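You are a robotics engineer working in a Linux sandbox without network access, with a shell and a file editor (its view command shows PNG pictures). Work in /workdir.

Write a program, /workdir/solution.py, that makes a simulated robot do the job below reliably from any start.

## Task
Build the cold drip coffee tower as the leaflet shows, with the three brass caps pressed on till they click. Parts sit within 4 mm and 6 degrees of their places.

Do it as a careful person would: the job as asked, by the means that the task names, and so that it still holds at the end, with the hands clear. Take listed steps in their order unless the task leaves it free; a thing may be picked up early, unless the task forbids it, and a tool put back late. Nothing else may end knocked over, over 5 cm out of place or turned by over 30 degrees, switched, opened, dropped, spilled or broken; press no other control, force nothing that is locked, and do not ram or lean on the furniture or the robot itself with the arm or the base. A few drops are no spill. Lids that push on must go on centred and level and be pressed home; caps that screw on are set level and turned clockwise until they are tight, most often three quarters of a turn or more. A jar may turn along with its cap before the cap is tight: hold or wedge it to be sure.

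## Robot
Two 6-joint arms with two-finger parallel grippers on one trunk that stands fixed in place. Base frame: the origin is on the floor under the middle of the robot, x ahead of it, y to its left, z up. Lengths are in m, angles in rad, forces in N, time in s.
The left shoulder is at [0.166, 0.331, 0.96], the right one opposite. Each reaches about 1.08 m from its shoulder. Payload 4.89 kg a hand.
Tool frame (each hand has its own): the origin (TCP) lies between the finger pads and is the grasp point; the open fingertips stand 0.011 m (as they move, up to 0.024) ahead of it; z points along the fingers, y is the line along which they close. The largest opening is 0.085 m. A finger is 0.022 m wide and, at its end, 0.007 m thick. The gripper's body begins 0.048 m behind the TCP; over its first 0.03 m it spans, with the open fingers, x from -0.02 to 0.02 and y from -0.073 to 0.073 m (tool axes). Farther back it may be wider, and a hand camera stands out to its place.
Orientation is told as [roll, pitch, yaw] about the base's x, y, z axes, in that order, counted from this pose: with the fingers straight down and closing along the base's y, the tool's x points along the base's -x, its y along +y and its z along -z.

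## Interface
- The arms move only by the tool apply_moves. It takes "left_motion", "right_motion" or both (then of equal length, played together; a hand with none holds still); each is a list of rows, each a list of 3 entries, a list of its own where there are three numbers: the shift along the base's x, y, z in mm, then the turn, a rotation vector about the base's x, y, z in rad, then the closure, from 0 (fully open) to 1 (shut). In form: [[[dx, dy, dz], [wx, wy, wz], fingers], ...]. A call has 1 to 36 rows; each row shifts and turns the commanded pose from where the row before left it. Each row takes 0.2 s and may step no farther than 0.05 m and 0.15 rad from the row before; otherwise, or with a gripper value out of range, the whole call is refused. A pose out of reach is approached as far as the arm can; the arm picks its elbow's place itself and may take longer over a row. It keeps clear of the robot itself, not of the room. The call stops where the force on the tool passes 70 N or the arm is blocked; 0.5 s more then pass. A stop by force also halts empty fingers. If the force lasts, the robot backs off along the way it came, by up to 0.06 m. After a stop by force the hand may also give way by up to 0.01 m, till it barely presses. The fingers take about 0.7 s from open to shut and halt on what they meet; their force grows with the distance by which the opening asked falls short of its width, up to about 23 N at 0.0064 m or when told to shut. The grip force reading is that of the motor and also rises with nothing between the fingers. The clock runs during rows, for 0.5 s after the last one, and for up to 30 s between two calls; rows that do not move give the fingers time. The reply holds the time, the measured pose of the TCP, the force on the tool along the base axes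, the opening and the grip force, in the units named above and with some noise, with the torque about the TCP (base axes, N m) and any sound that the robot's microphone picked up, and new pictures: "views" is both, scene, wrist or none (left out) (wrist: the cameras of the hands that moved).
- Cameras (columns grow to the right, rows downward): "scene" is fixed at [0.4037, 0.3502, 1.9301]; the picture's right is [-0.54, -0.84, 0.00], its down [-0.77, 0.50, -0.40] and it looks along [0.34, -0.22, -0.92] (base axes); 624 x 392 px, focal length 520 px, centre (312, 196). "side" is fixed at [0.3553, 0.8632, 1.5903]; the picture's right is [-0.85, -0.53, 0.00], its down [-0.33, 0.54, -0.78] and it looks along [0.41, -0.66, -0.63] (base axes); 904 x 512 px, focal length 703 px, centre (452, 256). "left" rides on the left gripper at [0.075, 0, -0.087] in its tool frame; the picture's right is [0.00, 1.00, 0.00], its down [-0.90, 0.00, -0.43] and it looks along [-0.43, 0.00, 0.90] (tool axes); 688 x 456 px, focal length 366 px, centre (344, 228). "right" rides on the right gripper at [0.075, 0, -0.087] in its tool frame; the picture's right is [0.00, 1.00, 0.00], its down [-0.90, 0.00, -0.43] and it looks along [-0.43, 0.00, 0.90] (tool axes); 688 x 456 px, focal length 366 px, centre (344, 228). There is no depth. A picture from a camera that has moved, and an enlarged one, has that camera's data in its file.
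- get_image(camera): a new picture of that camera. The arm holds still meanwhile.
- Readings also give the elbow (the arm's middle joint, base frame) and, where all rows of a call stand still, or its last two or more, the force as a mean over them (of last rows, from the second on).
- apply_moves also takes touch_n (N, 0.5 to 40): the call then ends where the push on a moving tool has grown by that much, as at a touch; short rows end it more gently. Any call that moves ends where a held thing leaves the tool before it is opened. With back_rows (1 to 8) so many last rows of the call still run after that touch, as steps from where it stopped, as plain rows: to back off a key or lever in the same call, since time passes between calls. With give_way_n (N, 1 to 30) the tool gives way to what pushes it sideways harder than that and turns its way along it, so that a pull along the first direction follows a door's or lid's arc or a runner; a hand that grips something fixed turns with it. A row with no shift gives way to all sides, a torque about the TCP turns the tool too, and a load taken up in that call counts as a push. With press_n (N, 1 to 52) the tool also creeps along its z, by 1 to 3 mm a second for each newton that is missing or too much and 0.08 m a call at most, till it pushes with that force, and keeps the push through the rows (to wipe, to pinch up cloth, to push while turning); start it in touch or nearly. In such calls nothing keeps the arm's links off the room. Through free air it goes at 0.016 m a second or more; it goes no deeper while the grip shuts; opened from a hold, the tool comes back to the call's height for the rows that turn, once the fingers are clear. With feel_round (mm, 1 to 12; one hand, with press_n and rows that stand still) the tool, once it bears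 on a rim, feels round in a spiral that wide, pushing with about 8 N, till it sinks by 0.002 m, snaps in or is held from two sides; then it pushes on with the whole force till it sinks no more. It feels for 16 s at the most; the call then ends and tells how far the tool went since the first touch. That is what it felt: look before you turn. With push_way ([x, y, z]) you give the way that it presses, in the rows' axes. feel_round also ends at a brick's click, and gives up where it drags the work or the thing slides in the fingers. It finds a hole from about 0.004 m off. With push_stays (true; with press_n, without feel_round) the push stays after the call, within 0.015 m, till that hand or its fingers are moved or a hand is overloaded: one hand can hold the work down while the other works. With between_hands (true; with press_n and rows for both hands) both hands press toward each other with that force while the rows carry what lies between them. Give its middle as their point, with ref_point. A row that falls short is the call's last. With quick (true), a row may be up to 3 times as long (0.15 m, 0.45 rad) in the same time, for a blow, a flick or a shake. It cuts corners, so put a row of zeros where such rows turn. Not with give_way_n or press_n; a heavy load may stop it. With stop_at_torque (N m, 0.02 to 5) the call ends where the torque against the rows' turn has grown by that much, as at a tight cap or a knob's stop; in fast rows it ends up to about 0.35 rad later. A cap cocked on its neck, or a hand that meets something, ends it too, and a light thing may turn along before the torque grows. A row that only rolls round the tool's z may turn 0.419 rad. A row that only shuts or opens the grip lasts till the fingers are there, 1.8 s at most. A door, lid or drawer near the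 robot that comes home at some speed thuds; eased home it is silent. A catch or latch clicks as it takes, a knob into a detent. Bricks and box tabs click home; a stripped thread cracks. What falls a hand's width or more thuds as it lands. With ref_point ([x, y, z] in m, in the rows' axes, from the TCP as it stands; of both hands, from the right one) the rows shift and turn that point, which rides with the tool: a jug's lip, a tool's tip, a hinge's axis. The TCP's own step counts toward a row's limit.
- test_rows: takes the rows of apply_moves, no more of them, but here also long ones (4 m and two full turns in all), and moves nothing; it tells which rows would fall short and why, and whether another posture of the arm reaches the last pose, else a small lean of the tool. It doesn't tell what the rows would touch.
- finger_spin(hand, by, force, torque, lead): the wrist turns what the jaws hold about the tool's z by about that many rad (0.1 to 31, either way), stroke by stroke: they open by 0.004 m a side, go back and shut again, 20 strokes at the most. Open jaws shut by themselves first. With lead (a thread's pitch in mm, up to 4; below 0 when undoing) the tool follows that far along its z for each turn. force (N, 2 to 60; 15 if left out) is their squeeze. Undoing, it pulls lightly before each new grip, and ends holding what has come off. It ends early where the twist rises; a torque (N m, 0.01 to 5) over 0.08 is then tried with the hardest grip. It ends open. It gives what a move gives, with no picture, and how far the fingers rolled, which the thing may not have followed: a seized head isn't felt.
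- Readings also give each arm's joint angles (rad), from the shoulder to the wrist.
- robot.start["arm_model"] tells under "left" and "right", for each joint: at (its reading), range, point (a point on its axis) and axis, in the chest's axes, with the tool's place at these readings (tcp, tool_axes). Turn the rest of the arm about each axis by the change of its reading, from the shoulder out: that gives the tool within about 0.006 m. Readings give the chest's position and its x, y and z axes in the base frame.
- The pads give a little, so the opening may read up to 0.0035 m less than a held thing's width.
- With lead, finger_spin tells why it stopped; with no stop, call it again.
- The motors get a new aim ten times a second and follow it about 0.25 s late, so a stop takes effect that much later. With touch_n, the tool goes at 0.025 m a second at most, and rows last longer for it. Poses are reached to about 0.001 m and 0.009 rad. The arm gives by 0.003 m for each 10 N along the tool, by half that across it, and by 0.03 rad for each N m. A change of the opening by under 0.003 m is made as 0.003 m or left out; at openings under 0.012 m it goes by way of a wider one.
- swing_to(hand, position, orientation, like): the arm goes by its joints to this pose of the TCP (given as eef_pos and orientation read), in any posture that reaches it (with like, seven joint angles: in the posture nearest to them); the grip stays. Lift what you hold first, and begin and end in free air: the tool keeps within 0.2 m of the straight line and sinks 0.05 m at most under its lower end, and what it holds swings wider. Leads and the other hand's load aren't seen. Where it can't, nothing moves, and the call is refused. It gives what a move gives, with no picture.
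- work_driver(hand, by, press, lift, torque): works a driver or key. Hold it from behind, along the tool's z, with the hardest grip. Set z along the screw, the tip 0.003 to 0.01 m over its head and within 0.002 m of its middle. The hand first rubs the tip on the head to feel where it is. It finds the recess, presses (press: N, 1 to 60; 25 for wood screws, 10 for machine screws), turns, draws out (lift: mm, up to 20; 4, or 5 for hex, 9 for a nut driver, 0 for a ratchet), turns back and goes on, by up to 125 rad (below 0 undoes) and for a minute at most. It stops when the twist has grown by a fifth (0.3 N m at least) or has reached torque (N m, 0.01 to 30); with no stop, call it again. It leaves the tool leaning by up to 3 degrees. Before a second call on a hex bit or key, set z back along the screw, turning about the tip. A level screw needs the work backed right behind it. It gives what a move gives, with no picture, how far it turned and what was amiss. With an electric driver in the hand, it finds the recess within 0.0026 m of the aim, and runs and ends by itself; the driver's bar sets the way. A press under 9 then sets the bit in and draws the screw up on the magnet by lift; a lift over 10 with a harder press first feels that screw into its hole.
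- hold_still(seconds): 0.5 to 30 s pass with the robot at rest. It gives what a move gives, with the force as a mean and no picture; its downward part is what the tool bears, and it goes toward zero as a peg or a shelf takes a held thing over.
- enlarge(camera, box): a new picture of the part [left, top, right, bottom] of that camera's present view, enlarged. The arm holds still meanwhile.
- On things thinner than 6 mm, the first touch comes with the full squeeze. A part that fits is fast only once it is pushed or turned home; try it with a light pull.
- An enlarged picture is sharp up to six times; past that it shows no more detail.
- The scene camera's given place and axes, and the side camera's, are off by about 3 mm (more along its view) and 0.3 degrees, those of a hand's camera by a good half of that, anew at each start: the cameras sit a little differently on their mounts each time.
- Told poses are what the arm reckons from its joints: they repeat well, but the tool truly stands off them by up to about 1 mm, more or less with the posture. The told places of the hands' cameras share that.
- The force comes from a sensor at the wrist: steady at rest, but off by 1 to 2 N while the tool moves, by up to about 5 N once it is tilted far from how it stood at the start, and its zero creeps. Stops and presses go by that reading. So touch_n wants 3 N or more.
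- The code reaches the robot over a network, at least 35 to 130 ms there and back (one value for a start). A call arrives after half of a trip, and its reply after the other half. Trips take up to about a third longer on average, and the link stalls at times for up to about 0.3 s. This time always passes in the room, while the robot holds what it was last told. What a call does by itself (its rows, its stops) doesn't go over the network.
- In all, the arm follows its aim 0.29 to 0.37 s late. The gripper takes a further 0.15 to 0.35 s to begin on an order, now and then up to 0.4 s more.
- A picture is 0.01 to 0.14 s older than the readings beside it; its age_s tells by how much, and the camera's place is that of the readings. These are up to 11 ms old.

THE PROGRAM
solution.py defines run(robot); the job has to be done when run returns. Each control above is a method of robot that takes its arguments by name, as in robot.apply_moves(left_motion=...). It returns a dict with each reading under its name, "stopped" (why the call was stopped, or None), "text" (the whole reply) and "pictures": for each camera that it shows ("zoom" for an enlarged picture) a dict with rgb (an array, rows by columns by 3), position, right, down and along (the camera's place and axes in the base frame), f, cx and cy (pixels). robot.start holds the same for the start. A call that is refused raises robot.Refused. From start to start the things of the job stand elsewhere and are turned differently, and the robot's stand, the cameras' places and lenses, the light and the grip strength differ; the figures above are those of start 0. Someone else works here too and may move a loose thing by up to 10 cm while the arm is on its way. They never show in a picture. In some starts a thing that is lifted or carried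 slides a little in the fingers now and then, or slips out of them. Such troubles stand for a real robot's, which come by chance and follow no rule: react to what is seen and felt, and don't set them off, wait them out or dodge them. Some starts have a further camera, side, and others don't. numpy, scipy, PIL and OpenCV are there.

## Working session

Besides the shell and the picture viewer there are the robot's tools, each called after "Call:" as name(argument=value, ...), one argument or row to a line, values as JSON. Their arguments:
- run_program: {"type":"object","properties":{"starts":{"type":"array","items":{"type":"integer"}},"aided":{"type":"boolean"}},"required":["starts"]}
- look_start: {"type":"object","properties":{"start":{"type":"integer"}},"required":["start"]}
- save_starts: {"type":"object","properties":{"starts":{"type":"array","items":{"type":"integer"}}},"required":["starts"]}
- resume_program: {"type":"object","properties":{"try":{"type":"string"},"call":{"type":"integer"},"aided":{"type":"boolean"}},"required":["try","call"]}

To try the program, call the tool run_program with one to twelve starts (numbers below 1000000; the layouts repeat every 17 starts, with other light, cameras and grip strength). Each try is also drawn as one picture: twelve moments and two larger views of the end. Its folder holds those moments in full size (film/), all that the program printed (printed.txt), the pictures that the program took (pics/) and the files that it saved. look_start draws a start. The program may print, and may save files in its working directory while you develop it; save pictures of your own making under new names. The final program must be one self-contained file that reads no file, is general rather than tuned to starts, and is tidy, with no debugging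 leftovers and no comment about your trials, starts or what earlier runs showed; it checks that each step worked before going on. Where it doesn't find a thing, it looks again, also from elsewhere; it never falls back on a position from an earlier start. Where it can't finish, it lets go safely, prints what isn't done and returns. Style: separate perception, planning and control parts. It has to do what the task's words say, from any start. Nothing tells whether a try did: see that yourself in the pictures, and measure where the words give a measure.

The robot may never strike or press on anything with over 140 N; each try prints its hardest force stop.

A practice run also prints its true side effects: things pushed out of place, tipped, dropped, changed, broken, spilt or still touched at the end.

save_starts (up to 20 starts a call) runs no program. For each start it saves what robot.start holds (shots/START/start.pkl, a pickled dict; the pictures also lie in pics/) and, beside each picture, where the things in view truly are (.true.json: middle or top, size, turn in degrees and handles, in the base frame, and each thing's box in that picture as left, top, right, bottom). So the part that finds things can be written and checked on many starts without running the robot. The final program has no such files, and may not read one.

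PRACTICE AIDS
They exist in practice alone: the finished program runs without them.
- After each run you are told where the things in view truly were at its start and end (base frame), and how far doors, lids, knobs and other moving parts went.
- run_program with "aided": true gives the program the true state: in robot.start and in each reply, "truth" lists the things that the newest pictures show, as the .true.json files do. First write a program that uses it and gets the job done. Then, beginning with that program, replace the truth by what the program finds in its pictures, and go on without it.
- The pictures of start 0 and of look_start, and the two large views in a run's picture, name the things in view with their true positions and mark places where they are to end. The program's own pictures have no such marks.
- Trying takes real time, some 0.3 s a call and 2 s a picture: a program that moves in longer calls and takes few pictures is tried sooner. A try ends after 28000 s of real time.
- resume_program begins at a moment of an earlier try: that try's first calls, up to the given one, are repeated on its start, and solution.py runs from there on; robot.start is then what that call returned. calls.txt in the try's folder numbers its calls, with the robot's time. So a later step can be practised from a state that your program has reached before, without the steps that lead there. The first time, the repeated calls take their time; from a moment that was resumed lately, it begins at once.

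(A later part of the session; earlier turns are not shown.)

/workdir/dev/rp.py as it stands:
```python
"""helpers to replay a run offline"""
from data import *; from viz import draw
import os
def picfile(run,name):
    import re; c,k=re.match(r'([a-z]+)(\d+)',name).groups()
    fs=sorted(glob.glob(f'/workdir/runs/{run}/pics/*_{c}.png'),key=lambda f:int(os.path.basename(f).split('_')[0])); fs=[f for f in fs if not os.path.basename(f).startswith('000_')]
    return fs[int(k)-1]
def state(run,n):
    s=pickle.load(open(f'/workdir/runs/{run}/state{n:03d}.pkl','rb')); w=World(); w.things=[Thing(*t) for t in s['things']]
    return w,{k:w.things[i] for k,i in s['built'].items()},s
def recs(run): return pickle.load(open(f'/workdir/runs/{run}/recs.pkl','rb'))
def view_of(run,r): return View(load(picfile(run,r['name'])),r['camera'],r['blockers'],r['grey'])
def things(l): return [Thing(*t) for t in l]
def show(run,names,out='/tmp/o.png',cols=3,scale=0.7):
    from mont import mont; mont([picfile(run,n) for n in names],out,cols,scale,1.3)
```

Call:
run_program(
  starts=[3,4,9,10],
  aided=true,
)

```text
start 3: the program ran to its end; ended at 373 s after 167 calls; force stops 0; side effects: drip basket on the floor; picture: runs/015_start3/film.png
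truly, at the start (base frame, m): tower base middle [0.853, 0.08, 0.757], turned -90.0 degrees; long post middle [0.775, 0.54, 0.831], turned -90.0 degrees; short post middle [0.775, 0.48, 0.816], turned -90.0 degrees; long post middle [0.835, 0.54, 0.831], turned -90.0 degrees; short post middle [0.835, 0.48, 0.816], turned -90.0 degrees; long post middle [0.895, 0.54, 0.831], turned -90.0 degrees; short post middle [0.895, 0.48, 0.816], turned -90.0 degrees; tower plate middle [0.75, 0.32, 0.771], turned -90.0 degrees; tower plate middle [0.96, 0.32, 0.771], turned 90.0 degrees; carafe middle [0.675, 0.089, 0.781], turned 117.0 degrees; drip funnel middle [0.95, -0.3, 0.808], turned -90.0 degrees; coffee chamber middle [0.813, -0.408, 0.78], turned 86.0 degrees; filter sieve middle [0.714, -0.11, 0.771], turned -178.0 degrees; drip spreader middle [0.714, -0.41, 0.752], turned 60.0 degrees; water globe middle [0.95, -0.115, 0.833], turned -90.0 degrees; globe stopper middle [0.683, -0.321, 0.749], turned -81.0 degrees
truly, at the end (base frame, m): tower base middle [0.853, 0.08, 0.757], turned -90.0 degrees; long post middle [0.925, 0.08, 0.841], turned -120.0 degrees; short post middle [0.775, 0.48, 0.816], turned -90.0 degrees; long post middle [0.787, 0.151, 0.841], turned -70.0 degrees; short post middle [0.835, 0.48, 0.816], turned -90.0 degrees; long post middle [0.786, 0.011, 0.841], turned -80.0 degrees; short post middle [0.895, 0.48, 0.816], turned -90.0 degrees; tower plate middle [0.853, 0.08, 0.901], turned -90.0 degrees; tower plate middle [0.96, 0.32, 0.771], turned 90.0 degrees; carafe middle [0.854, 0.081, 0.801], turned 117.0 degrees; drip funnel middle [0.854, 0.081, 0.836], turned -35.0 degrees; coffee chamber middle [0.853, 0.08, 0.902], turned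 130.0 degrees; filter sieve middle [0.349, -1.222, 0.026], turned -94.0 degrees; drip spreader middle [0.714, -0.41, 0.752], turned 60.0 degrees; water globe middle [0.95, -0.115, 0.833], turned -90.0 degrees; globe stopper middle [0.683, -0.321, 0.749], turned -81.0 degrees
Setback: the left hand didn't arrive (stopped in row 5 (left hand): the held thing left the tool; the commanded pose is now the measured one)
Setback: the right hand didn't arrive (stopped in row 5 (right hand): the held thing left the tool; the commanded pose is now the measured one)
Setback: no way to get at the sieve
Setback: no way to get at the sieve
Setback: no way to get at the sieve
Setback: no way to get at the sieve
Setback: no way to get at the sieve
Setback: no way to get at the sieve
Not done: the sieve couldn't be built in
built 7 t=373

start 4: the program ran to its end; ended at 552 s after 167 calls; force stops 0; side effects: drip spreader is still touched; picture: runs/015_start4/film.png
truly, at the start (base frame, m): tower base middle [0.886, 0.042, 0.757], turned 7.0 degrees; long post middle [0.775, 0.49, 0.831], turned -90.0 degrees; short post middle [0.775, 0.43, 0.816], turned -90.0 degrees; long post middle [0.835, 0.49, 0.831], turned -90.0 degrees; short post middle [0.835, 0.43, 0.816], turned -90.0 degrees; long post middle [0.895, 0.49, 0.831], turned -90.0 degrees; short post middle [0.895, 0.43, 0.816], turned -90.0 degrees; tower plate middle [0.75, 0.27, 0.771], turned -90.0 degrees; tower plate middle [0.96, 0.27, 0.771], turned 90.0 degrees; carafe middle [0.707, -0.193, 0.781], turned -23.0 degrees; drip funnel middle [0.95, -0.35, 0.808], turned -90.0 degrees; coffee chamber middle [0.95, -0.265, 0.801], turned -90.0 degrees; filter sieve middle [1.028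, -0.441, 0.771], turned 91.0 degrees; drip spreader middle [0.836, -0.421, 0.752], turned 51.0 degrees; water globe middle [0.95, -0.165, 0.833], turned -90.0 degrees; globe stopper middle [0.81, -0.268, 0.749], turned -27.0 degrees
truly, at the end (base frame, m): tower base middle [0.886, 0.042, 0.757], turned 7.0 degrees; long post middle [0.964, -0.015, 0.841], turned -110.0 degrees; short post middle [0.775, 0.43, 0.816], turned -90.0 degrees; long post middle [0.878, 0.115, 0.841], turned -70.0 degrees; short post middle [0.835, 0.43, 0.816], turned -90.0 degrees; long post middle [0.824, -0.032, 0.841], turned -80.0 degrees; short post middle [0.895, 0.43, 0.816], turned -90.0 degrees; tower plate middle [0.886, 0.043, 0.901], turned 7.0 degrees; tower plate middle [0.96, 0.27, 0.771], turned 90.0 degrees; carafe middle [0.887, 0.043, 0.801], turned -7.0 degrees; drip funnel middle [0.886, 0.043, 0.836], turned -10.0 degrees; coffee chamber middle [0.886, 0.043, 0.902], turned -100.0 degrees; filter sieve middle [0.886, 0.043, 0.923], turned 111.0 degrees; drip spreader middle [0.836, -0.42, 0.789], turned 51.0 degrees; water globe middle [0.95, -0.165, 0.833], turned -90.0 degrees; globe stopper middle [0.81, -0.268, 0.749], turned -27.0 degrees
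Setback: the spreader can't be put there as it is held
Setback: there is no place to put the spreader down
Setback: there is no place to put the spreader down
Setback: there is no place to put the spreader down
Setback: there is no place to put the spreader down
Setback: there is no place to put the spreader down
Setback: there is no place to put the spreader down
Setback: there is no place to put the spreader down
Not done: the spreader couldn't be built in
built 8 t=552

start 9: the program ran to its end; ended at 912 s after 395 calls; force stops 0; side effects: drip shelf on the floor; drip finial is still touched; picture: runs/015_start9/film.png
truly, at the start (base frame, m): tower base middle [0.886, 0.029, 0.757], turned -155.0 degrees; long post middle [0.775, 0.49, 0.831], turned -90.0 degrees; short post middle [0.775, 0.43, 0.816], turned -90.0 degrees; long post middle [0.835, 0.49, 0.831], turned -90.0 degrees; short post middle [0.835, 0.43, 0.816], turned -90.0 degrees; long post middle [0.895, 0.49, 0.831], turned -90.0 degrees; short post middle [0.895, 0.43, 0.816], turned -90.0 degrees; tower plate middle [0.75, 0.27, 0.771], turned -90.0 degrees; tower plate middle [0.96, 0.27, 0.771], turned 90.0 degrees; carafe middle [0.67, 0.036, 0.781], turned 99.0 degrees; drip funnel middle [0.95, -0.35, 0.808], turned -90.0 degrees; coffee chamber middle [1.098, -0.43, 0.78], turned 31.0 degrees; filter sieve middle [0.809, -0.39, 0.771], turned -45.0 degrees; drip spreader middle [0.747, -0.163, 0.752], turned 124.0 degrees; water globe middle [0.95, -0.165, 0.833], turned -90.0 degrees; globe stopper middle [0.71, -0.322, 0.749], turned 151.0 degrees
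truly, at the end (base frame, m): tower base middle [0.886, 0.029, 0.757], turned -155.0 degrees; long post middle [0.921, 0.118, 0.841], turned -99.0 degrees; short post middle [0.798, 0.032, 0.918], turned 121.0 degrees; long post middle [0.917, -0.037, 0.841], turned -127.0 degrees; short post middle [0.92, -0.023, 0.979], turned -142.0 degrees; long post middle [0.794, 0.059, 0.841], turned -78.0 degrees; short post middle [0.794, 0.059, 0.973], turned -141.0 degrees; tower plate middle [0.886, 0.029, 0.901], turned -155.0 degrees; tower plate middle [0.525, -0.024, 0.006], turned 93.0 degrees; carafe middle [0.886, 0.029, 0.801], turned 114.0 degrees; drip funnel middle [0.886, 0.03, 0.836], turned -40.0 degrees; coffee chamber middle [0.886, 0.028, 0.902], turned 51.0 degrees; filter sieve middle [0.885, 0.028, 0.923], turned 11.0 degrees; drip spreader middle [0.881, 0.025, 0.965], turned -170.0 degrees; water globe middle [0.95, -0.165, 0.833], turned -90.0 degrees; globe stopper middle [0.71, -0.322, 0.749], turned 151.0 degrees
Setback: the carafe isn't between the fingers
Setback: the cap didn't click
Setback: the left hand didn't arrive (None)
Setback: the tower isn't where it was
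Setback: the tower isn't where it was
Setback: the tower isn't where it was
Setback: the tower isn't where it was
Setback: the tower isn't where it was
Setback: the tower isn't where it was
Not done: the cap couldn't be built in
built 13 t=912

start 10: the program ran to its end; ended at 835 s after 339 calls; force stops 4, the hardest at 83 N; side effects: drip short on the floor; drip finial on the floor; drip finial on the floor; drip short on the floor; drip shelf on the floor; picture: runs/015_start10/film.png
truly, at the start (base frame, m): tower base middle [0.833, 0.019, 0.757], turned -90.0 degrees; long post middle [0.775, 0.49, 0.831], turned -90.0 degrees; short post middle [0.775, 0.43, 0.816], turned -90.0 degrees; long post middle [0.835, 0.49, 0.831], turned -90.0 degrees; short post middle [0.835, 0.43, 0.816], turned -90.0 degrees; long post middle [0.895, 0.49, 0.831], turned -90.0 degrees; short post middle [0.895, 0.43, 0.816], turned -90.0 degrees; tower plate middle [0.75, 0.27, 0.771], turned -90.0 degrees; tower plate middle [0.96, 0.27, 0.771], turned 90.0 degrees; carafe middle [0.787, -0.236, 0.781], turned 168.0 degrees; drip funnel middle [0.95, -0.35, 0.808], turned -90.0 degrees; coffee chamber middle [0.675, -0.239, 0.78], turned -6.0 degrees; filter sieve middle [0.782, -0.386, 0.771], turned 93.0 degrees; drip spreader middle [0.687, -0.376, 0.752], turned 137.0 degrees; water globe middle [0.95, -0.165, 0.833], turned -90.0 degrees; globe stopper middle [0.674, -0.048, 0.749], turned -47.0 degrees
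truly, at the end (base frame, m): tower base middle [0.759, 0.069, 0.757], turned -58.0 degrees; long post middle [0.831, 0.112, 0.843], turned -84.0 degrees; short post middle [0.4, 0.077, 0.012], turned 4.0 degrees; long post middle [0.738, -0.026, 0.841], turned -54.0 degrees; short post middle [0.774, -0.085, 0.751], turned 75.0 degrees; long post middle [0.663, 0.092, 0.841], turned -42.0 degrees; short post middle [0.366, -0.141, 0.012], turned 26.0 degrees; tower plate middle [0.754, 0.069, 0.903], turned -57.0 degrees; tower plate middle [0.5, -0.072, 0.006], turned 88.0 degrees; carafe middle [0.757, 0.067, 0.801], turned -139.0 degrees; drip funnel middle [0.757, 0.067, 0.836], turned -19.0 degrees; coffee chamber middle [0.754, 0.068, 0.904], turned 54.0 degrees; filter sieve middle [0.754, 0.066, 0.925], turned -152.0 degrees; drip spreader middle [0.727, 0.017, 0.92], turned -82.0 degrees; water globe middle [0.95, -0.165, 0.833], turned -90.0 degrees; globe stopper middle [0.177, -0.002, 0.055], turned 12.0 degrees
Setback: the cap didn't click
Setback: the right hand didn't arrive (None)
Setback: the left hand didn't arrive (stopped in row 24 (left hand): the force on the tool passed its limit at 70 N (the readings are from after the stop); the commanded pose is now the measured one)
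Setback: the left hand didn't arrive (stopped in row 11 (left hand): the force on the tool changed by as much as was asked; the commanded pose now lies on the row's line, as far along as the tool got)
Setback: the right hand didn't arrive (stopped in row 16 (right hand): the force on the tool passed its limit at 78 N (the readings are from after the stop); the commanded pose is now the measured one)
Setback: the right hand didn't arrive (stopped in row 4 (right hand): the force on the tool passed its limit at 81 N (the readings are from after the stop); the commanded pose is now the measured one)
Setback: the right hand didn't arrive (stopped in row 4 (right hand): the force on the tool passed its limit at 83 N (the readings are from after the stop); the commanded pose is now the measured one)
Setback: not found: cap
Not done: the cap couldn't be built in
built 13 t=835
```

```bash
cd /workdir; sed -n '/STEP short post/,$p' runs/015_start10/log.txt | cut -c1-190 | head -120
```

```text
STEP short post 2 #163 t=356 real=503 cpu=22
  plan short post [775.  430.1 816. ] l45/h76/1.7
      pre c0.90 left32 short post 1 d [ 0.5 -0.3  0. ] w0.0 sup 0.80 n 0 lean 0.0 err [ 0.5 -0.1  0. ] tilt 0
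      grasp left33 short post 1 d [-0.3 -0.1  0. ] w0.0 sup 0.65 n 141 lean 0.0 err [ 0.1 -0.2  0. ] tilt 0
    shut #171 22.5 24.0
      hand left34 short post 1 d [ 0.5  0.  -0.5] w0.2 sup 0.75 n 102 lean 0.2 err [ 0.7 -0.3  0.1] tilt 0
      hand left35 short post 1 d [ 0.5 -0.  -0.5] w0.2 sup 0.76 n 102 lean 0.3 err [ 0.6  0.3 -0.5] tilt 0
      fit_bearers left35 spreader 7 d [ 0.1 -0.7  0. ] w0.1 sup 0.72 n 129 lean 0.0 err [0.6 0.2 0.5] tilt 0
      fit_bearers left35 long post 1 d [0.2 0.3 0. ] w0.0 sup 0.47 n 35 lean 0.0 err [0.4 0.5 0. ] tilt 0
    #177 t=389 {'touch_n': 5} | stopped in row 19 (left hand): touch {} F [0.0, 1.6, 0.7] z 981.8
    lowered to -0.4 lateral [ 0.6 -0. ]
      verify left36 short post 1 d [-0.3 -0.1  0. ] w0.0 sup 0.64 n 168 lean 0.0 err [0.2 0.4 0. ] tilt 0
STEP short post 1 #180 t=394 real=561 cpu=23
  plan short post [835.2 430.1 816. ] l45/h76/1.7
      pre c0.90 left37 short post 1 d [-0.2 -0.3  0. ] w0.0 sup 0.74 n 0 lean 0.0 err [ 0.  -0.2  0. ] tilt 0
      grasp left38 short post 1 d [0.1 0.  0. ] w0.0 sup 0.68 n 143 lean 0.0 err [ 0.2 -0.2  0. ] tilt 0
    shut #186 22.8 23.7
      hand left39 short post 1 d [ 0.4  0.2 -0.4] w0.1 sup 0.70 n 112 lean 0.1 err [ 0.6 -0.1 -0.1] tilt 0
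      hand left40 short post 1 d [ 0.5  0.1 -0.4] w0.3 sup 0.74 n 112 lean 0.5 err [ 0.2  0.2 -0.6] tilt 0
      fit_bearers left40 short post 8 d [ 0.4 -0.3  0. ] w0.0 sup 0.58 n 554 lean 0.0 err [0.5 0.2 0. ] tilt 0
      fit_bearers left40 long post 1 d [0.4 0.1 0. ] w0.0 sup 0.61 n 38 lean 0.0 err [0.8 0.4 0. ] tilt 0
    #192 t=421 {'touch_n': 5} | stopped in row 20 (left hand): touch {} F [0.1, 1.2, 0.5] z 982.2
    lowered to -0.5 lateral [ 0.1 -0.4]
      verify left41 short post 1 d [-0.4  0.   0. ] w0.0 sup 0.73 n 193 lean 0.0 err [-0.6  0.4  0. ] tilt 0
STEP short post 0 #195 t=426 real=618 cpu=24
  plan short post [895.  429.9 816. ] l45/h76/1.7
      pre c0.89 left42 short post 1 d [0.5 0.  0. ] w0.0 sup 0.82 n 0 lean 0.0 err [ 0.5 -0.1  0. ] tilt 0
      grasp left43 short post 1 d [-0.1  0.   0. ] w0.0 sup 0.72 n 143 lean 0.0 err [ 0.4 -0.   0. ] tilt 0
    shut #201 22.5 23.9
      SLID left44 short post 1 d [  4.7   1.1 -15.8] w2.5 sup 0.88 n 140 lean 2.5 err [ 4.3  1.8 -0.4] tilt 5
      SLID left45 short post 1 d [-0.5 -0.1 -2.6] w0.2 sup 0.86 n 144 lean 0.5 err [ 4.1 -0.8 -1.1] tilt 3
      fit_bearers left45 short post 9 d [0.3 0.1 0. ] w0.0 sup 0.64 n 680 lean 0.0 err [-0.3  0.4  0. ] tilt 0
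      fit_bearers left45 long post 1 d [ 0.3 -0.1  0. ] w0.0 sup 0.61 n 37 lean 0.0 err [0.3 0.4 0. ] tilt 0
    #208 t=454 {'touch_n': 5} | stopped in row 20 (left hand): touch {} F [0.2, 0.8, 0.3] z 1000.9
    lowered to -0.9 lateral [ 0.3 -0.5]
      verify left46 short post 1 d [-0.6 -0.1  0. ] w0.0 sup 0.76 n 194 lean 0.0 err [-0.3  0.3 -0. ] tilt 0
STEP upper plate #211 t=459 real=667 cpu=26
  plan plate [959.2 270.3 771. ] l0/h12/2.2+l0/h12/2.4
      pre c0.97 left47 plate 1 d [ 0.4 -0.3  0. ] w0.0 sup 0.92 n 0 lean 0.0 err [-0.4  0.   0. ] tilt 0
      grasp left48 plate 1 d [-0.1  0.   0. ] w0.0 sup 0.89 n 68 lean 0.0 err [-0.5  0.1  0. ] tilt 0
    shut #218 61.199999999999996 24.0
      SLID left49 plate 1 d [ 0.2 -0.8 -0.8] w0.5 sup 0.89 n 54 lean 0.6 err [ 0.5  0.7 -0.7] tilt 0
      hand left50 plate 1 d [ 0.1  0.1 -0.2] w0.0 sup 0.91 n 54 lean 0.4 err [-0.2  0.1 -0.6] tilt 1
    #224 t=486 {'touch_n': 5} | stopped in row 10 (left hand): touch {} F [0.6, 0.6, -1.5] z 778.0
    lowered to -0.9 lateral [-0.  0.]
      verify left51 plate 1 d [0.1 0.1 0. ] w0.4 sup 0.96 n 173 lean 0.0 err [ 0.3 -0.6  0. ] tilt 0
STEP upper plate #227 t=491 real=711 cpu=26
  plan plate [959.3 270.4 771. ] l0/h12/2.4
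  look [823.3  20.6 997.5] 24 ('left52', array([ 752.1,   60.5, 1220.4])) {}
      verify left52 short post 1 d [ 0.3 -0.1  0. ] w0.0 sup 0.90 n 169 lean 0.0 err [ 0.   0.2 -0. ] tilt 0
      verify left52 short post 1 d [ 0.4 -0.1  0. ] w0.0 sup 0.93 n 143 lean 0.0 err [-0.2  0.3  0. ] tilt 0
      verify left52 short post 1 d [-0.1 -0.1  0. ] w0.0 sup 0.87 n 186 lean 0.0 err [0.1 0.3 0. ] tilt 0
      verify left52 spreader 1 d [-0.3 -0.9  0. ] w0.0 sup 0.86 n 125 lean 0.0 err [0.2 0.1 0.5] tilt 0
      verify left52 sieve 1 d [ 0.5 -1.7  0. ] w0.0 sup 0.90 n 81 lean 0.0 err [ 0.6 -0.4  0. ] tilt 0
      verify left52 chamber 1 d [ 0.7 -0.1  0. ] w0.0 sup 0.89 n 114 lean 0.0 err [ 0.5 -0.1  0. ] tilt 0
      pre c0.86 left53 plate 1 d [-0.2  1.  -0. ] w0.0 sup 0.95 n 0 lean 0.0 err [ 0.1  0.4 -0. ] tilt 0
      grasp left54 plate 1 d [-0.2 -0.4  0. ] w0.0 sup 0.72 n 68 lean 0.0 err [-0.1 -0.   0. ] tilt 0
    shut #235 61.199999999999996 24.1
      hand left55 plate 1 d [ 0.3 -0.7 -0.5] w0.1 sup 1.00 n 52 lean 0.3 err [-0.   0.7 -0.8] tilt 0
      hand left56 plate 1 d [ 0.8  0.3 -0.6] w0.1 sup 0.96 n 52 lean 0.2 err [ 0.  -0.2 -0.3] tilt 0
      fit_bearers left56 short post 4 d [-0.2 -0.2  0. ] w0.0 sup 0.76 n 55 lean 0.0 err [-0.2 -0.  -0. ] tilt 0
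      fit_bearers left56 short post 1 d [0. 0. 0.] w0.0 sup 0.00 n 0 lean 0.0 err [-0.2 -0.  -0. ] tilt 0
      fit_bearers left56 short post 1 d [-0.  0.  0.] w0.0 sup 0.75 n 56 lean 0.0 err [-0.4  0.1  0. ] tilt 0
      fit_bearers left56 short post 1 d [0. 0. 0.] w0.0 sup 0.00 n 0 lean 0.0 err [-0.1  0.1  0. ] tilt 0
    #241 t=525 {'touch_n': 5} | stopped in row 22 (left hand): touch {} F [0.2, 1.0, -1.8] z 1024.2
    lowered to -0.2 lateral [-0.1  0.2]
      verify left57 plate 1 d [ 0.  -0.1  0. ] w0.3 sup 0.98 n 150 lean 0.0 err [ 0.5 -0.   0. ] tilt 0
STEP cap 2 #244 t=530 real=778 cpu=28
  plan cap [ 648.4 -461.4  751. ] r68/h22/5.0
      pre c0.97 right26 cap 1 d [-0.8  0.5  0. ] w0.7 sup 0.64 n 0 lean 90.0 
      grasp right27 cap 1 d [ 0.  -0.3  0. ] w0.5 sup 0.69 n 84 lean 90.0 
    shut #252 21.9 23.6
      hand right28 cap 1 d [-0.   0.  -0.3] w0.1 sup 0.68 n 66 lean 89.9 
      hand right29 cap 1 d [-0.1  0.1  0.1] w0.2 sup 0.67 n 66 lean 0.4 
      fit_bearers right29 plate 4 d [0.4 1.8 0. ] w0.1 sup 0.45 n 115 lean 0.0 err [0.8 1.9 0. ] tilt 0
      fit_bearers right29 short post 1 d [0.  0.1 0. ] w0.0 sup 0.48 n 33 lean 0.0 err [0.4 2.2 0. ] tilt 0
    #258 t=565 {'touch_n': 5} | stopped in row 18 (right hand): touch {} F [-4.7, -1.5, 1.3] z 1049.2
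    lowered to 2.1 lateral [-0.2 -0.3]
    #259 t=566 {'press_n': 12, 'push_way': [0, 0, -1]} |  {} F [-4.9, -1.0, 10.4] z 1048.9
    #260 t=568 {'press_n': 20, 'push_way': [0, 0, -1]} |  {'heard': 'snap'} F [-4.4, -1.5, 17.3] z 1045.1
    #261 t=570 {'press_n': 28, 'push_way': [0, 0, -1]} |  {} F [-1.9, -0.4, 28.4] z 1043.2
    #262 t=571 {'press_n': 36, 'push_way': [0, 0, -1]} |  {} F [-2.4, 0.9, 36.1] z 1042.9
  !! #262 the cap didn't click
  !! #264 the right hand didn't arrive (None)
    #267 t=586 {} |  {'heard': 'thud'} F [0.2, -0.5, -0.9] z 804.6
      SLID right30 cap 1 d [-0.2 -0.1 -6.7] w15.2 sup 0.46 n 48 lean 74.7 
      SLID right31 cap 1 d [0.5 0.1 0.3] w3.0 sup 0.52 n 48 lean 87.5 
    #272 t=595 {'touch_n': 5} | stopped in row 7 (right hand): touch {} F [0.4, -1.1, 0.9] z 770.2
    lowered to 2.6 lateral [-0.7 -0.4]
      verify right32 cap 1 d [ 0.3 -0.2  0. ] w2.0 sup 0.74 n 64 lean 90.0 
STEP cap 2 #275 t=599 real=961 cpu=29
  plan cap [ 660.3 -180.2  751. ] l68/h22/5.2
    #278 t=612 {} | stopped in row 24 (left hand): the force on the tool passed its limit at 70 N (the readings are from after the stop) {'heard': 'thud, thud', 'stops so far': '1, the harde
  !! #278 the left hand didn't arrive (stopped in row 24 (left hand): the force on the tool passed its limit at 70 N (the readings are from after the stop); the commanded pose is now the mea
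STEP cap 2 #278 t=612 real=977 cpu=30
  plan cap [ 660.3 -180.2  751. ] l68/h22/5.2
    #279 t=614 {} |  {'heard': 'thud, thud', 'stops so far': '1, the hardest at 70 N'} F [-0.5, 1.4, -0.2] z 861.1
    #280 t=615 {'views': 'wrist'} |  {'stops so far': '1, the hardest at 70 N'} F [-0.3, 1.6, -0.4] z 861.3
      pre c0.90 left58 cap 1 d [-0.9 -1.   0. ] w1.3 sup 0.72 n 0 lean 90.0 
    #281 t=617 {} |  {'stops so far': '1, the hardest at 70 N'} F [-0.6, 1.0, -0.2] z 843.1
    #282 t=620 {'touch_n': 7} | stopped in row 11 (left hand): touch {'stops so far': '1, the hardest at 70 N'} F [0.0, 1.8, 0.4] z 809.9
  !! #282 the left hand didn't arrive (stopped in row 11 (left hand): the force on the tool changed by as much as was asked; the commanded pose now lies on the row's line, as far along as th
    #283 t=621 {} |  {'stops so far': '1, the hardest at 70 N'} F [0.1, 0.7, -1.8] z 860.4
    #285 t=629 {} |  {'stops so far': '1, the hardest at 70 N'} F [1.0, 0.3, -1.1] z 1100.1
    #286 t=630 {} |  {'stops so far': '1, the hardest at 70 N'} F [-0.4, -0.5, -0.4] z 1100.5
    #287 t=635 {} | stopped in row 16 (right hand): the force on the tool passed its limit at 78 N (the readings are from after the stop) {'heard': 'pop', 'stops so far': '2, the hardest at 
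  !! #287 the right hand didn't arrive (stopped in row 16 (right hand): the force on the tool passed its limit at 78 N (the readings are from after the stop); the commanded pose is now the m
    #289 t=637 {} | stopped in row 4 (right hand): the force on the tool passed its limit at 81 N (the readings are from after the stop) {'heard': 'thud', 'stops so far': '3, the hardest at 
  !! #289 the right hand didn't arrive (stopped in row 4 (right hand): the force on the tool passed its limit at 81 N (the readings are from after the stop); the commanded pose is now the me
    #291 t=638 {} | stopped in row 4 (right hand): the force on the tool passed its limit at 83 N (the readings are from after the stop) {'stops so far': '4, the hardest at 83 N'} F [0.4, -1
  !! #291 the right hand didn't arrive (stopped in row 4 (right hand): the force on the tool passed its limit at 83 N (the readings are from after the stop); the commanded pose is now the me
    #293 t=641 {} |  {'heard': 'thud, thud, thud', 'stops so far': '4, the hardest at 83 N'} F [1.0, -0.4, -0.8] z 872.5
    #294 t=642 {'views': 'wrist'} |  {'stops so far': '4, the hardest at 83 N'} F [0.9, -0.6, -0.7] z 872.5
  look [ 680. -180.  752.] 37 ('right33', array([ 614.3, -142.3,  959.3])) {'cap': 1}
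    #295 t=648 {} |  {'stops so far': '4, the hardest at 83 N'} F [-1.7, -1.0, 0.4] z 812.7
    #296 t=649 {'views': 'wrist'} |  {'stops so far': '4, the hardest at 83 N'} F [-1.8, -0.8, 0.5] z 812.7
  look [825.3 -90.7 751.2] 14 ('right34', array([ 776. , -119.5,  911.9])) {'cap': 1}
    #297 t=657 {} |  {'stops so far': '4, the hardest at 83 N'} F [0.5, -1.5, -0.9] z 875.4
    #298 t=658 {'views': 'wrist'} |  {'stops so far': '4, the hardest at 83 N'} F [0.0, -1.4, -0.7] z 875.2
  look [656.7  28.9 752. ] 18 ('right35', array([591.6,  -8.3, 958.5])) {'cap': 1}
```

```bash
cd /workdir; echo START3; grep -v "fit_bearers" runs/015_start3/log.txt | awk '/!!/{c=14} c-->0' | cut -c1-170 | head -60;  echo START4; sed -n '/STEP spreader/,$p' runs/015_start4/log.txt | cut -c1-170 | head -12; grep -c SLID runs/015*/log.txt; grep SLID runs/015_start{3,4,9}/log.txt | cut -c1-170
```

```text
START3
  !! #141 the left hand didn't arrive (stopped in row 5 (left hand): the held thing left the tool; the commanded pose is now the measured one)
  look [ 720. -120.  752.] 37 ('left34', array([654.2, -82.8, 960.3])) {'sieve': 1}
      sight sieve [ 682.6 -150.8  765.8] lean 84 yaw -131 sup 0.71 col 0.70 err [ 1.6  1.2 -0.2] tilt 85
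STEP sieve #148 t=325 real=458 cpu=22
  plan sieve [ 682.6 -150.8  765.8] r22/h72/3.8
      pre c0.68 right16 sieve 1 d [ 0.1 -0.6 -0.4] w0.8 sup 0.88 n 0 lean 84.6 err [ 1.8  0.6 -0.6] tilt 85
      grasp right17 sieve 1 d [-0.7 -0.  -0. ] w0.2 sup 0.82 n 186 lean 84.8 err [ 1.   0.6 -0.6] tilt 85
    shut #156 54.699999999999996 24.3
      hand right18 sieve 1 d [-0.   0.4  0.4] w0.3 sup 0.74 n 176 lean 85.0 err [ 0.2 -0.7 -0.3] tilt 85
    #160 t=355 {} | stopped in row 5 (right hand): the held thing left the tool {'heard': 'thud'} F [0.9, -0.7, 0.8] z 931.7
  !! #160 the right hand didn't arrive (stopped in row 5 (right hand): the held thing left the tool; the commanded pose is now the measured one)
    #161 t=357 {} |  {'heard': 'thud, thud, thud'} F [-0.2, -1.7, 1.3] z 931.8
  look [ 739.4 -118.3  752. ] 36 ('left35', array([674.3, -81. , 959.8])) {'sieve': 1}
      sight sieve [ 928.8 -373.4  766.9] lean 84 yaw -46 sup 0.62 col 0.85 err [579.8 848.6 740.9] tilt 85
      sight sieve [ 932.6 -360.9  767. ] lean 85 yaw -5 sup 0.42 col 0.72 err [583.6 861.1 741. ] tilt 85
STEP sieve #167 t=373 real=513 cpu=25
  plan sieve [ 928.8 -373.4  766.9] FAIL
  !! #167 no way to get at the sieve
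STEP sieve #167 t=373 real=514 cpu=26
  plan sieve [ 928.8 -373.4  766.9] FAIL
  !! #167 no way to get at the sieve
STEP sieve #167 t=373 real=516 cpu=27
  plan sieve [ 928.8 -373.4  766.9] FAIL
  !! #167 no way to get at the sieve
STEP sieve #167 t=373 real=517 cpu=28
  plan sieve [ 928.8 -373.4  766.9] FAIL
  !! #167 no way to get at the sieve
STEP sieve #167 t=373 real=518 cpu=29
  plan sieve [ 928.8 -373.4  766.9] FAIL
  !! #167 no way to get at the sieve
STEP sieve #167 t=373 real=519 cpu=30
  plan sieve [ 928.8 -373.4  766.9] FAIL
  !! #167 no way to get at the sieve
  !! #167 the sieve couldn't be built in
END #167 t=373 real=520 cpu=31
START4
STEP spreader #151 t=344 real=472 cpu=22
  plan spreader [ 836.1 -420.7  752.5] r22/h39/2.5
      pre c0.87 right22 spreader 1 d [-0.2 -0.3  0. ] w0.0 sup 0.82 n 0 lean 0.0 err [-0.  -0.   0.5] tilt 0
      grasp right23 spreader 1 d [-0.2  0.1  0. ] w0.0 sup 0.80 n 104 lean 0.0 err [-0.2  0.   0.5] tilt 0
    shut #158 15.6 29.0
      hand right24 spreader 1 d [ 0.2  0.  -0. ] w0.1 sup 0.76 n 85 lean 0.2 err [0.1 0.1 0.4] tilt 0
  !! #160 the spreader can't be put there as it is held
  !! #161 there is no place to put the spreader down
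  !! #162 there is no place to put the spreader down
  !! #163 there is no place to put the spreader down
  !! #164 there is no place to put the spreader down
  !! #165 there is no place to put the spreader down
runs/015_start10/log.txt:5
runs/015_start3/log.txt:0
runs/015_start4/log.txt:0
runs/015_start9/log.txt:3
runs/015_start9/log.txt:      SLID left57 plate 1 d [ 0.9  0.5 -1.2] w0.4 sup 0.88 n 57 lean 0.4 err [ 0.  -0.9 -0.3] tilt 0
runs/015_start9/log.txt:      SLID left62 plate 1 d [ 0.1 -1.1 -1.1] w0.4 sup 0.76 n 76 lean 0.4 err [ 0.  -0.7 -1.2] tilt 0
runs/015_start9/log.txt:      SLID left69 cap 1 d [-4.4  0.  -2.2] w1.6 sup 0.65 n 62 lean 91.8 
```

```bash
cd /workdir; head -22 runs/015_start9/log.txt | cut -c1-170; sed -n '/STEP upper plate/,$p' runs/015_start9/log.txt | cut -c1-170 | head -52; grep lowered runs/015*/log.txt | awk '{printf "%s ",$4}'
```

```text
STEP carafe #16 t=22 real=59 cpu=14
  plan carafe [669.4  35.7 781. ] l22/h86/1.7
      pre c0.71 left6 carafe 1 d [-0.5 -0.   0. ] w0.0 sup 0.68 n 0 lean 0.0 err [-1.1 -0.3  0. ] tilt 0
      grasp left7 carafe 1 d [-0.1 -0.   0. ] w0.0 sup 0.08 n 283 lean 0.0 err [-8.2 94.7  0. ] tilt 0
  !! #23 the carafe isn't between the fingers
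  look [680.  20. 752.] 37 ('right6', array([642.5, -43.3, 957.1])) {'carafe': 1}
      sight carafe [677.  -59.5 781. ] lean 0 yaw 0 sup 0.67 col 0.46 err [-0.  -0.5  0. ] tilt 0
STEP carafe #28 t=64 real=96 cpu=17
  plan carafe [677.  -59.5 781. ] l22/h86/1.7
      pre c0.69 left8 carafe 1 d [-0.4 -0.2  0. ] w0.0 sup 0.66 n 0 lean 0.0 err [-0.5 -0.7  0. ] tilt 0
      grasp left9 carafe 1 d [0.  0.3 0. ] w0.0 sup 0.55 n 284 lean 0.0 err [-0.4 -0.4  0. ] tilt 0
    shut #35 53.5 41.7
      hand left10 carafe 1 d [ 0.2 -0.  -0.2] w0.0 sup 0.52 n 258 lean 0.1 err [-1.4 -0.4 -0.4] tilt 0
      hand left11 carafe 1 d [ 0.   0.  -0.2] w0.0 sup 0.50 n 259 lean 0.2 err [-1.  -0.7 -0.7] tilt 0
      fit_bearers left11 base 1 d [ 0.1 -0.1  0. ] w0.0 sup 0.62 n 247 lean 0.0 err [-0.6 -0.4  0.5] tilt 0
      fit_bearers left11 base 1 d [ 0. -0.  0.] w0.0 sup 0.63 n 247 lean 0.0 err [-0.6 -0.4  0.5] tilt 0
    #41 t=96 {'touch_n': 5} | stopped in row 13 (left hand): touch {} F [1.1, -1.2, 0.6] z 846.2
    lowered to -0.4 lateral [-0.3  0.1]
      verify left12 carafe 1 d [-0.2  0.1  0. ] w0.0 sup 0.55 n 272 lean 0.0 err [-0.8 -0.3  0. ] tilt 0
STEP funnel #44 t=101 real=143 cpu=18
  plan funnel [ 948.9 -350.3  808. ] r22/h49/3.0
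      pre c0.95 right7 funnel 1 d [ 0.7 -0.1  0. ] w0.0 sup 0.67 n 0 lean 0.0 err [-0.4 -0.3  0. ] tilt 0
STEP upper plate #222 t=505 real=713 cpu=28
  plan plate [959.1 268.7 771. ] l0/h12/2.2+l12/h12/2.9
      pre c0.97 left54 plate 1 d [0.5 0.5 0. ] w0.0 sup 0.90 n 0 lean 0.0 err [-0.4 -0.8  0. ] tilt 0
      grasp left55 plate 1 d [-0.2  0.1  0. ] w0.0 sup 0.79 n 70 lean 0.0 err [-0.6 -0.7  0. ] tilt 0
    shut #229 61.3 41.9
      hand left56 plate 1 d [ 0.3 -0.5 -0.6] w0.2 sup 0.81 n 58 lean 0.3 err [-0.4 -0.5 -0.5] tilt 0
      SLID left57 plate 1 d [ 0.9  0.5 -1.2] w0.4 sup 0.88 n 57 lean 0.4 err [ 0.  -0.9 -0.3] tilt 0
    #235 t=534 {'touch_n': 5} | stopped in row 10 (left hand): touch {} F [-0.1, -1.9, -0.5] z 778.4
    lowered to -0.1 lateral [-0.5  0.5]
      verify left58 plate 1 d [-0.2 -0.1  0. ] w0.1 sup 0.86 n 173 lean 0.0 err [-1.1 -1.4  0. ] tilt 0
STEP upper plate #238 t=539 real=760 cpu=29
  plan plate [958.9 268.6 771. ] l12/h12/2.9
  look [881.4  37.7 997.5] 24 ('left59', array([ 810.3,   79.2, 1223.3])) {}
      verify left59 short post 1 d [ 0.2 -0.1  0. ] w0.0 sup 0.82 n 169 lean 0.0 err [-0.1 -0.7  0. ] tilt 0
      verify left59 short post 1 d [-0.1 -0.4  0. ] w0.0 sup 0.84 n 187 lean 0.0 err [ 0.2 -0.6  0. ] tilt 0
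      verify left59 short post 1 d [ 0.1 -0.5  0. ] w0.0 sup 0.93 n 155 lean 0.0 err [-0.2 -1.5  0. ] tilt 0
      verify left59 spreader 1 d [ 0.3 -0.4  0. ] w0.0 sup 0.80 n 126 lean 0.0 err [-0.  -1.   0.5] tilt 0
      verify left59 sieve 1 d [ 1.2 -1.8  0. ] w0.0 sup 0.88 n 81 lean 0.0 err [ 0.3 -1.4  0. ] tilt 0
      verify left59 chamber 1 d [ 0.9 -0.9  0. ] w0.0 sup 0.80 n 112 lean 0.0 err [-0.2 -0.6  0. ] tilt 0
      pre c0.90 left60 plate 1 d [0.4 0.7 0. ] w0.1 sup 0.92 n 0 lean 0.0 err [-0.7 -0.7  0. ] tilt 0
      grasp left61 plate 1 d [-0.  -0.2  0. ] w0.1 sup 0.69 n 83 lean 0.0 err [-0.7 -0.9  0. ] tilt 0
    shut #247 61.6 41.6
      SLID left62 plate 1 d [ 0.1 -1.1 -1.1] w0.4 sup 0.76 n 76 lean 0.4 err [ 0.  -0.7 -1.2] tilt 0
      hand left63 plate 1 d [ 0.1 -0.1 -0.2] w0.1 sup 0.83 n 77 lean 0.2 err [-0.3 -0.7 -1.2] tilt 0
      fit_bearers left63 short post 3 d [0. 0. 0.] w0.0 sup 0.00 n 0 lean 0.0 err [-0.1 -0.7  0. ] tilt 0
      fit_bearers left63 short post 1 d [0. 0. 0.] w0.0 sup 0.00 n 0 lean 0.0 err [-0.2 -1.5  0. ] tilt 0
      fit_bearers left63 short post 1 d [0. 0. 0.] w0.0 sup 0.00 n 0 lean 0.0 err [-0.1 -0.7  0. ] tilt 0
      fit_bearers left63 short post 1 d [0. 0. 0.] w0.0 sup 0.00 n 0 lean 0.0 err [ 0.2 -0.6  0. ] tilt 0
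    #253 t=580 {'touch_n': 5} | stopped in row 23 (left hand): touch {} F [-0.3, -1.4, -1.5] z 1023.7
    lowered to -0.6 lateral [-0.5  0.5]
      verify left64 plate 1 d [-1.3 -0.5  0. ] w0.2 sup 0.92 n 177 lean 0.0 err [-0.3 -0.2  0. ] tilt 0
STEP cap 0 #256 t=585 real=842 cpu=31
  plan cap [ 661.5 -154.   751. ] l76/h20/4.7
      pre c0.97 left65 cap 1 d [ 0.4 -0.7  0. ] w1.6 sup 0.63 n 0 lean 90.0 
      grasp left66 cap 1 d [-0.2  0.5  0. ] w0.0 sup 0.77 n 84 lean 90.0 
    shut #263 22.1 41.5
      hand left67 cap 1 d [-0.1  0.1 -0.4] w0.1 sup 0.56 n 73 lean 89.9 
      hand left68 cap 1 d [ 0.1 -0.  -0. ] w0.1 sup 0.67 n 72 lean 0.3 
      fit_bearers left68 plate 4 d [0.1 0.2 0. ] w0.1 sup 0.69 n 255 lean 0.0 err [-0.4 -0.   0. ] tilt 0
      fit_bearers left68 short post 1 d [ 0.1 -0.   0. ] w0.0 sup 0.70 n 60 lean 0.0 err [-0.  -1.3  0. ] tilt 0
    #270 t=620 {'touch_n': 5} | stopped in row 18 (left hand): touch {} F [0.2, -3.5, 2.9] z 1045.8
    lowered to 1.7 lateral [-0.8  0. ]
    #271 t=622 {'press_n': 12, 'push_way': [0, 0, -1]} |  {} F [0.4, -3.5, 12.2] z 1045.4
    #272 t=623 {'press_n': 20, 'push_way': [0, 0, -1]} |  {'heard': 'snap'} F [0.6, -2.8, 19.2] z 1044.0
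    #273 t=625 {'press_n': 28, 'push_way': [0, 0, -1]} |  {} F [0.9, -3.8, 27.4] z 1041.5
    #274 t=627 {'press_n': 36, 'push_way': [0, 0, -1]} |  {} F [1.2, -3.0, 34.9] z 1039.7
  !! #274 the cap didn't click
    #276 t=637 {} |  {'heard': 'pop, thud, thud, thud'} F [0.1, -2.2, -0.4] z 1057.8
  !! #276 the left hand didn't arrive (None)
      SLID left69 cap 1 d [-4.4  0.  -2.2] w1.6 sup 0.65 n 62 lean 91.8 
    #281 t=647 {'touch_n': 5} | stopped in row 11 (left hand): touch {} F [0.2, -2.1, 1.4] z 768.8
    lowered to -2.2 lateral [ 0.2 -0.3]
0.5 0.8 -0.6 -0.1 -0.2 9.8 -2.2 -0.0 0.2 0.2 -0.4 -0.5 -0.9 -0.9 -0.2 2.1 2.6 -0.3 0.7 -0.8 0.2 -0.2 0.1 0.1 -0.2 0.6 -0.2 -0.0 -0.7 -0.4 0.2 -0.0 -0.4 0.4 0.1 -0.7 -0.2 -0.6 0.3 -0.2 0.3 -0.6 -0.4 -0.5 -0.1 -0.6 1.7 -2.2 -0.1 -0.1 -0.1 -0.5 -0.0 
```

```bash
cd /workdir/dev; python -c "
from rp import *
show('015_start3',['left33','left34','right16','right18','left35','scene3'],scale=0.62)"
```

```text
(no output)
```

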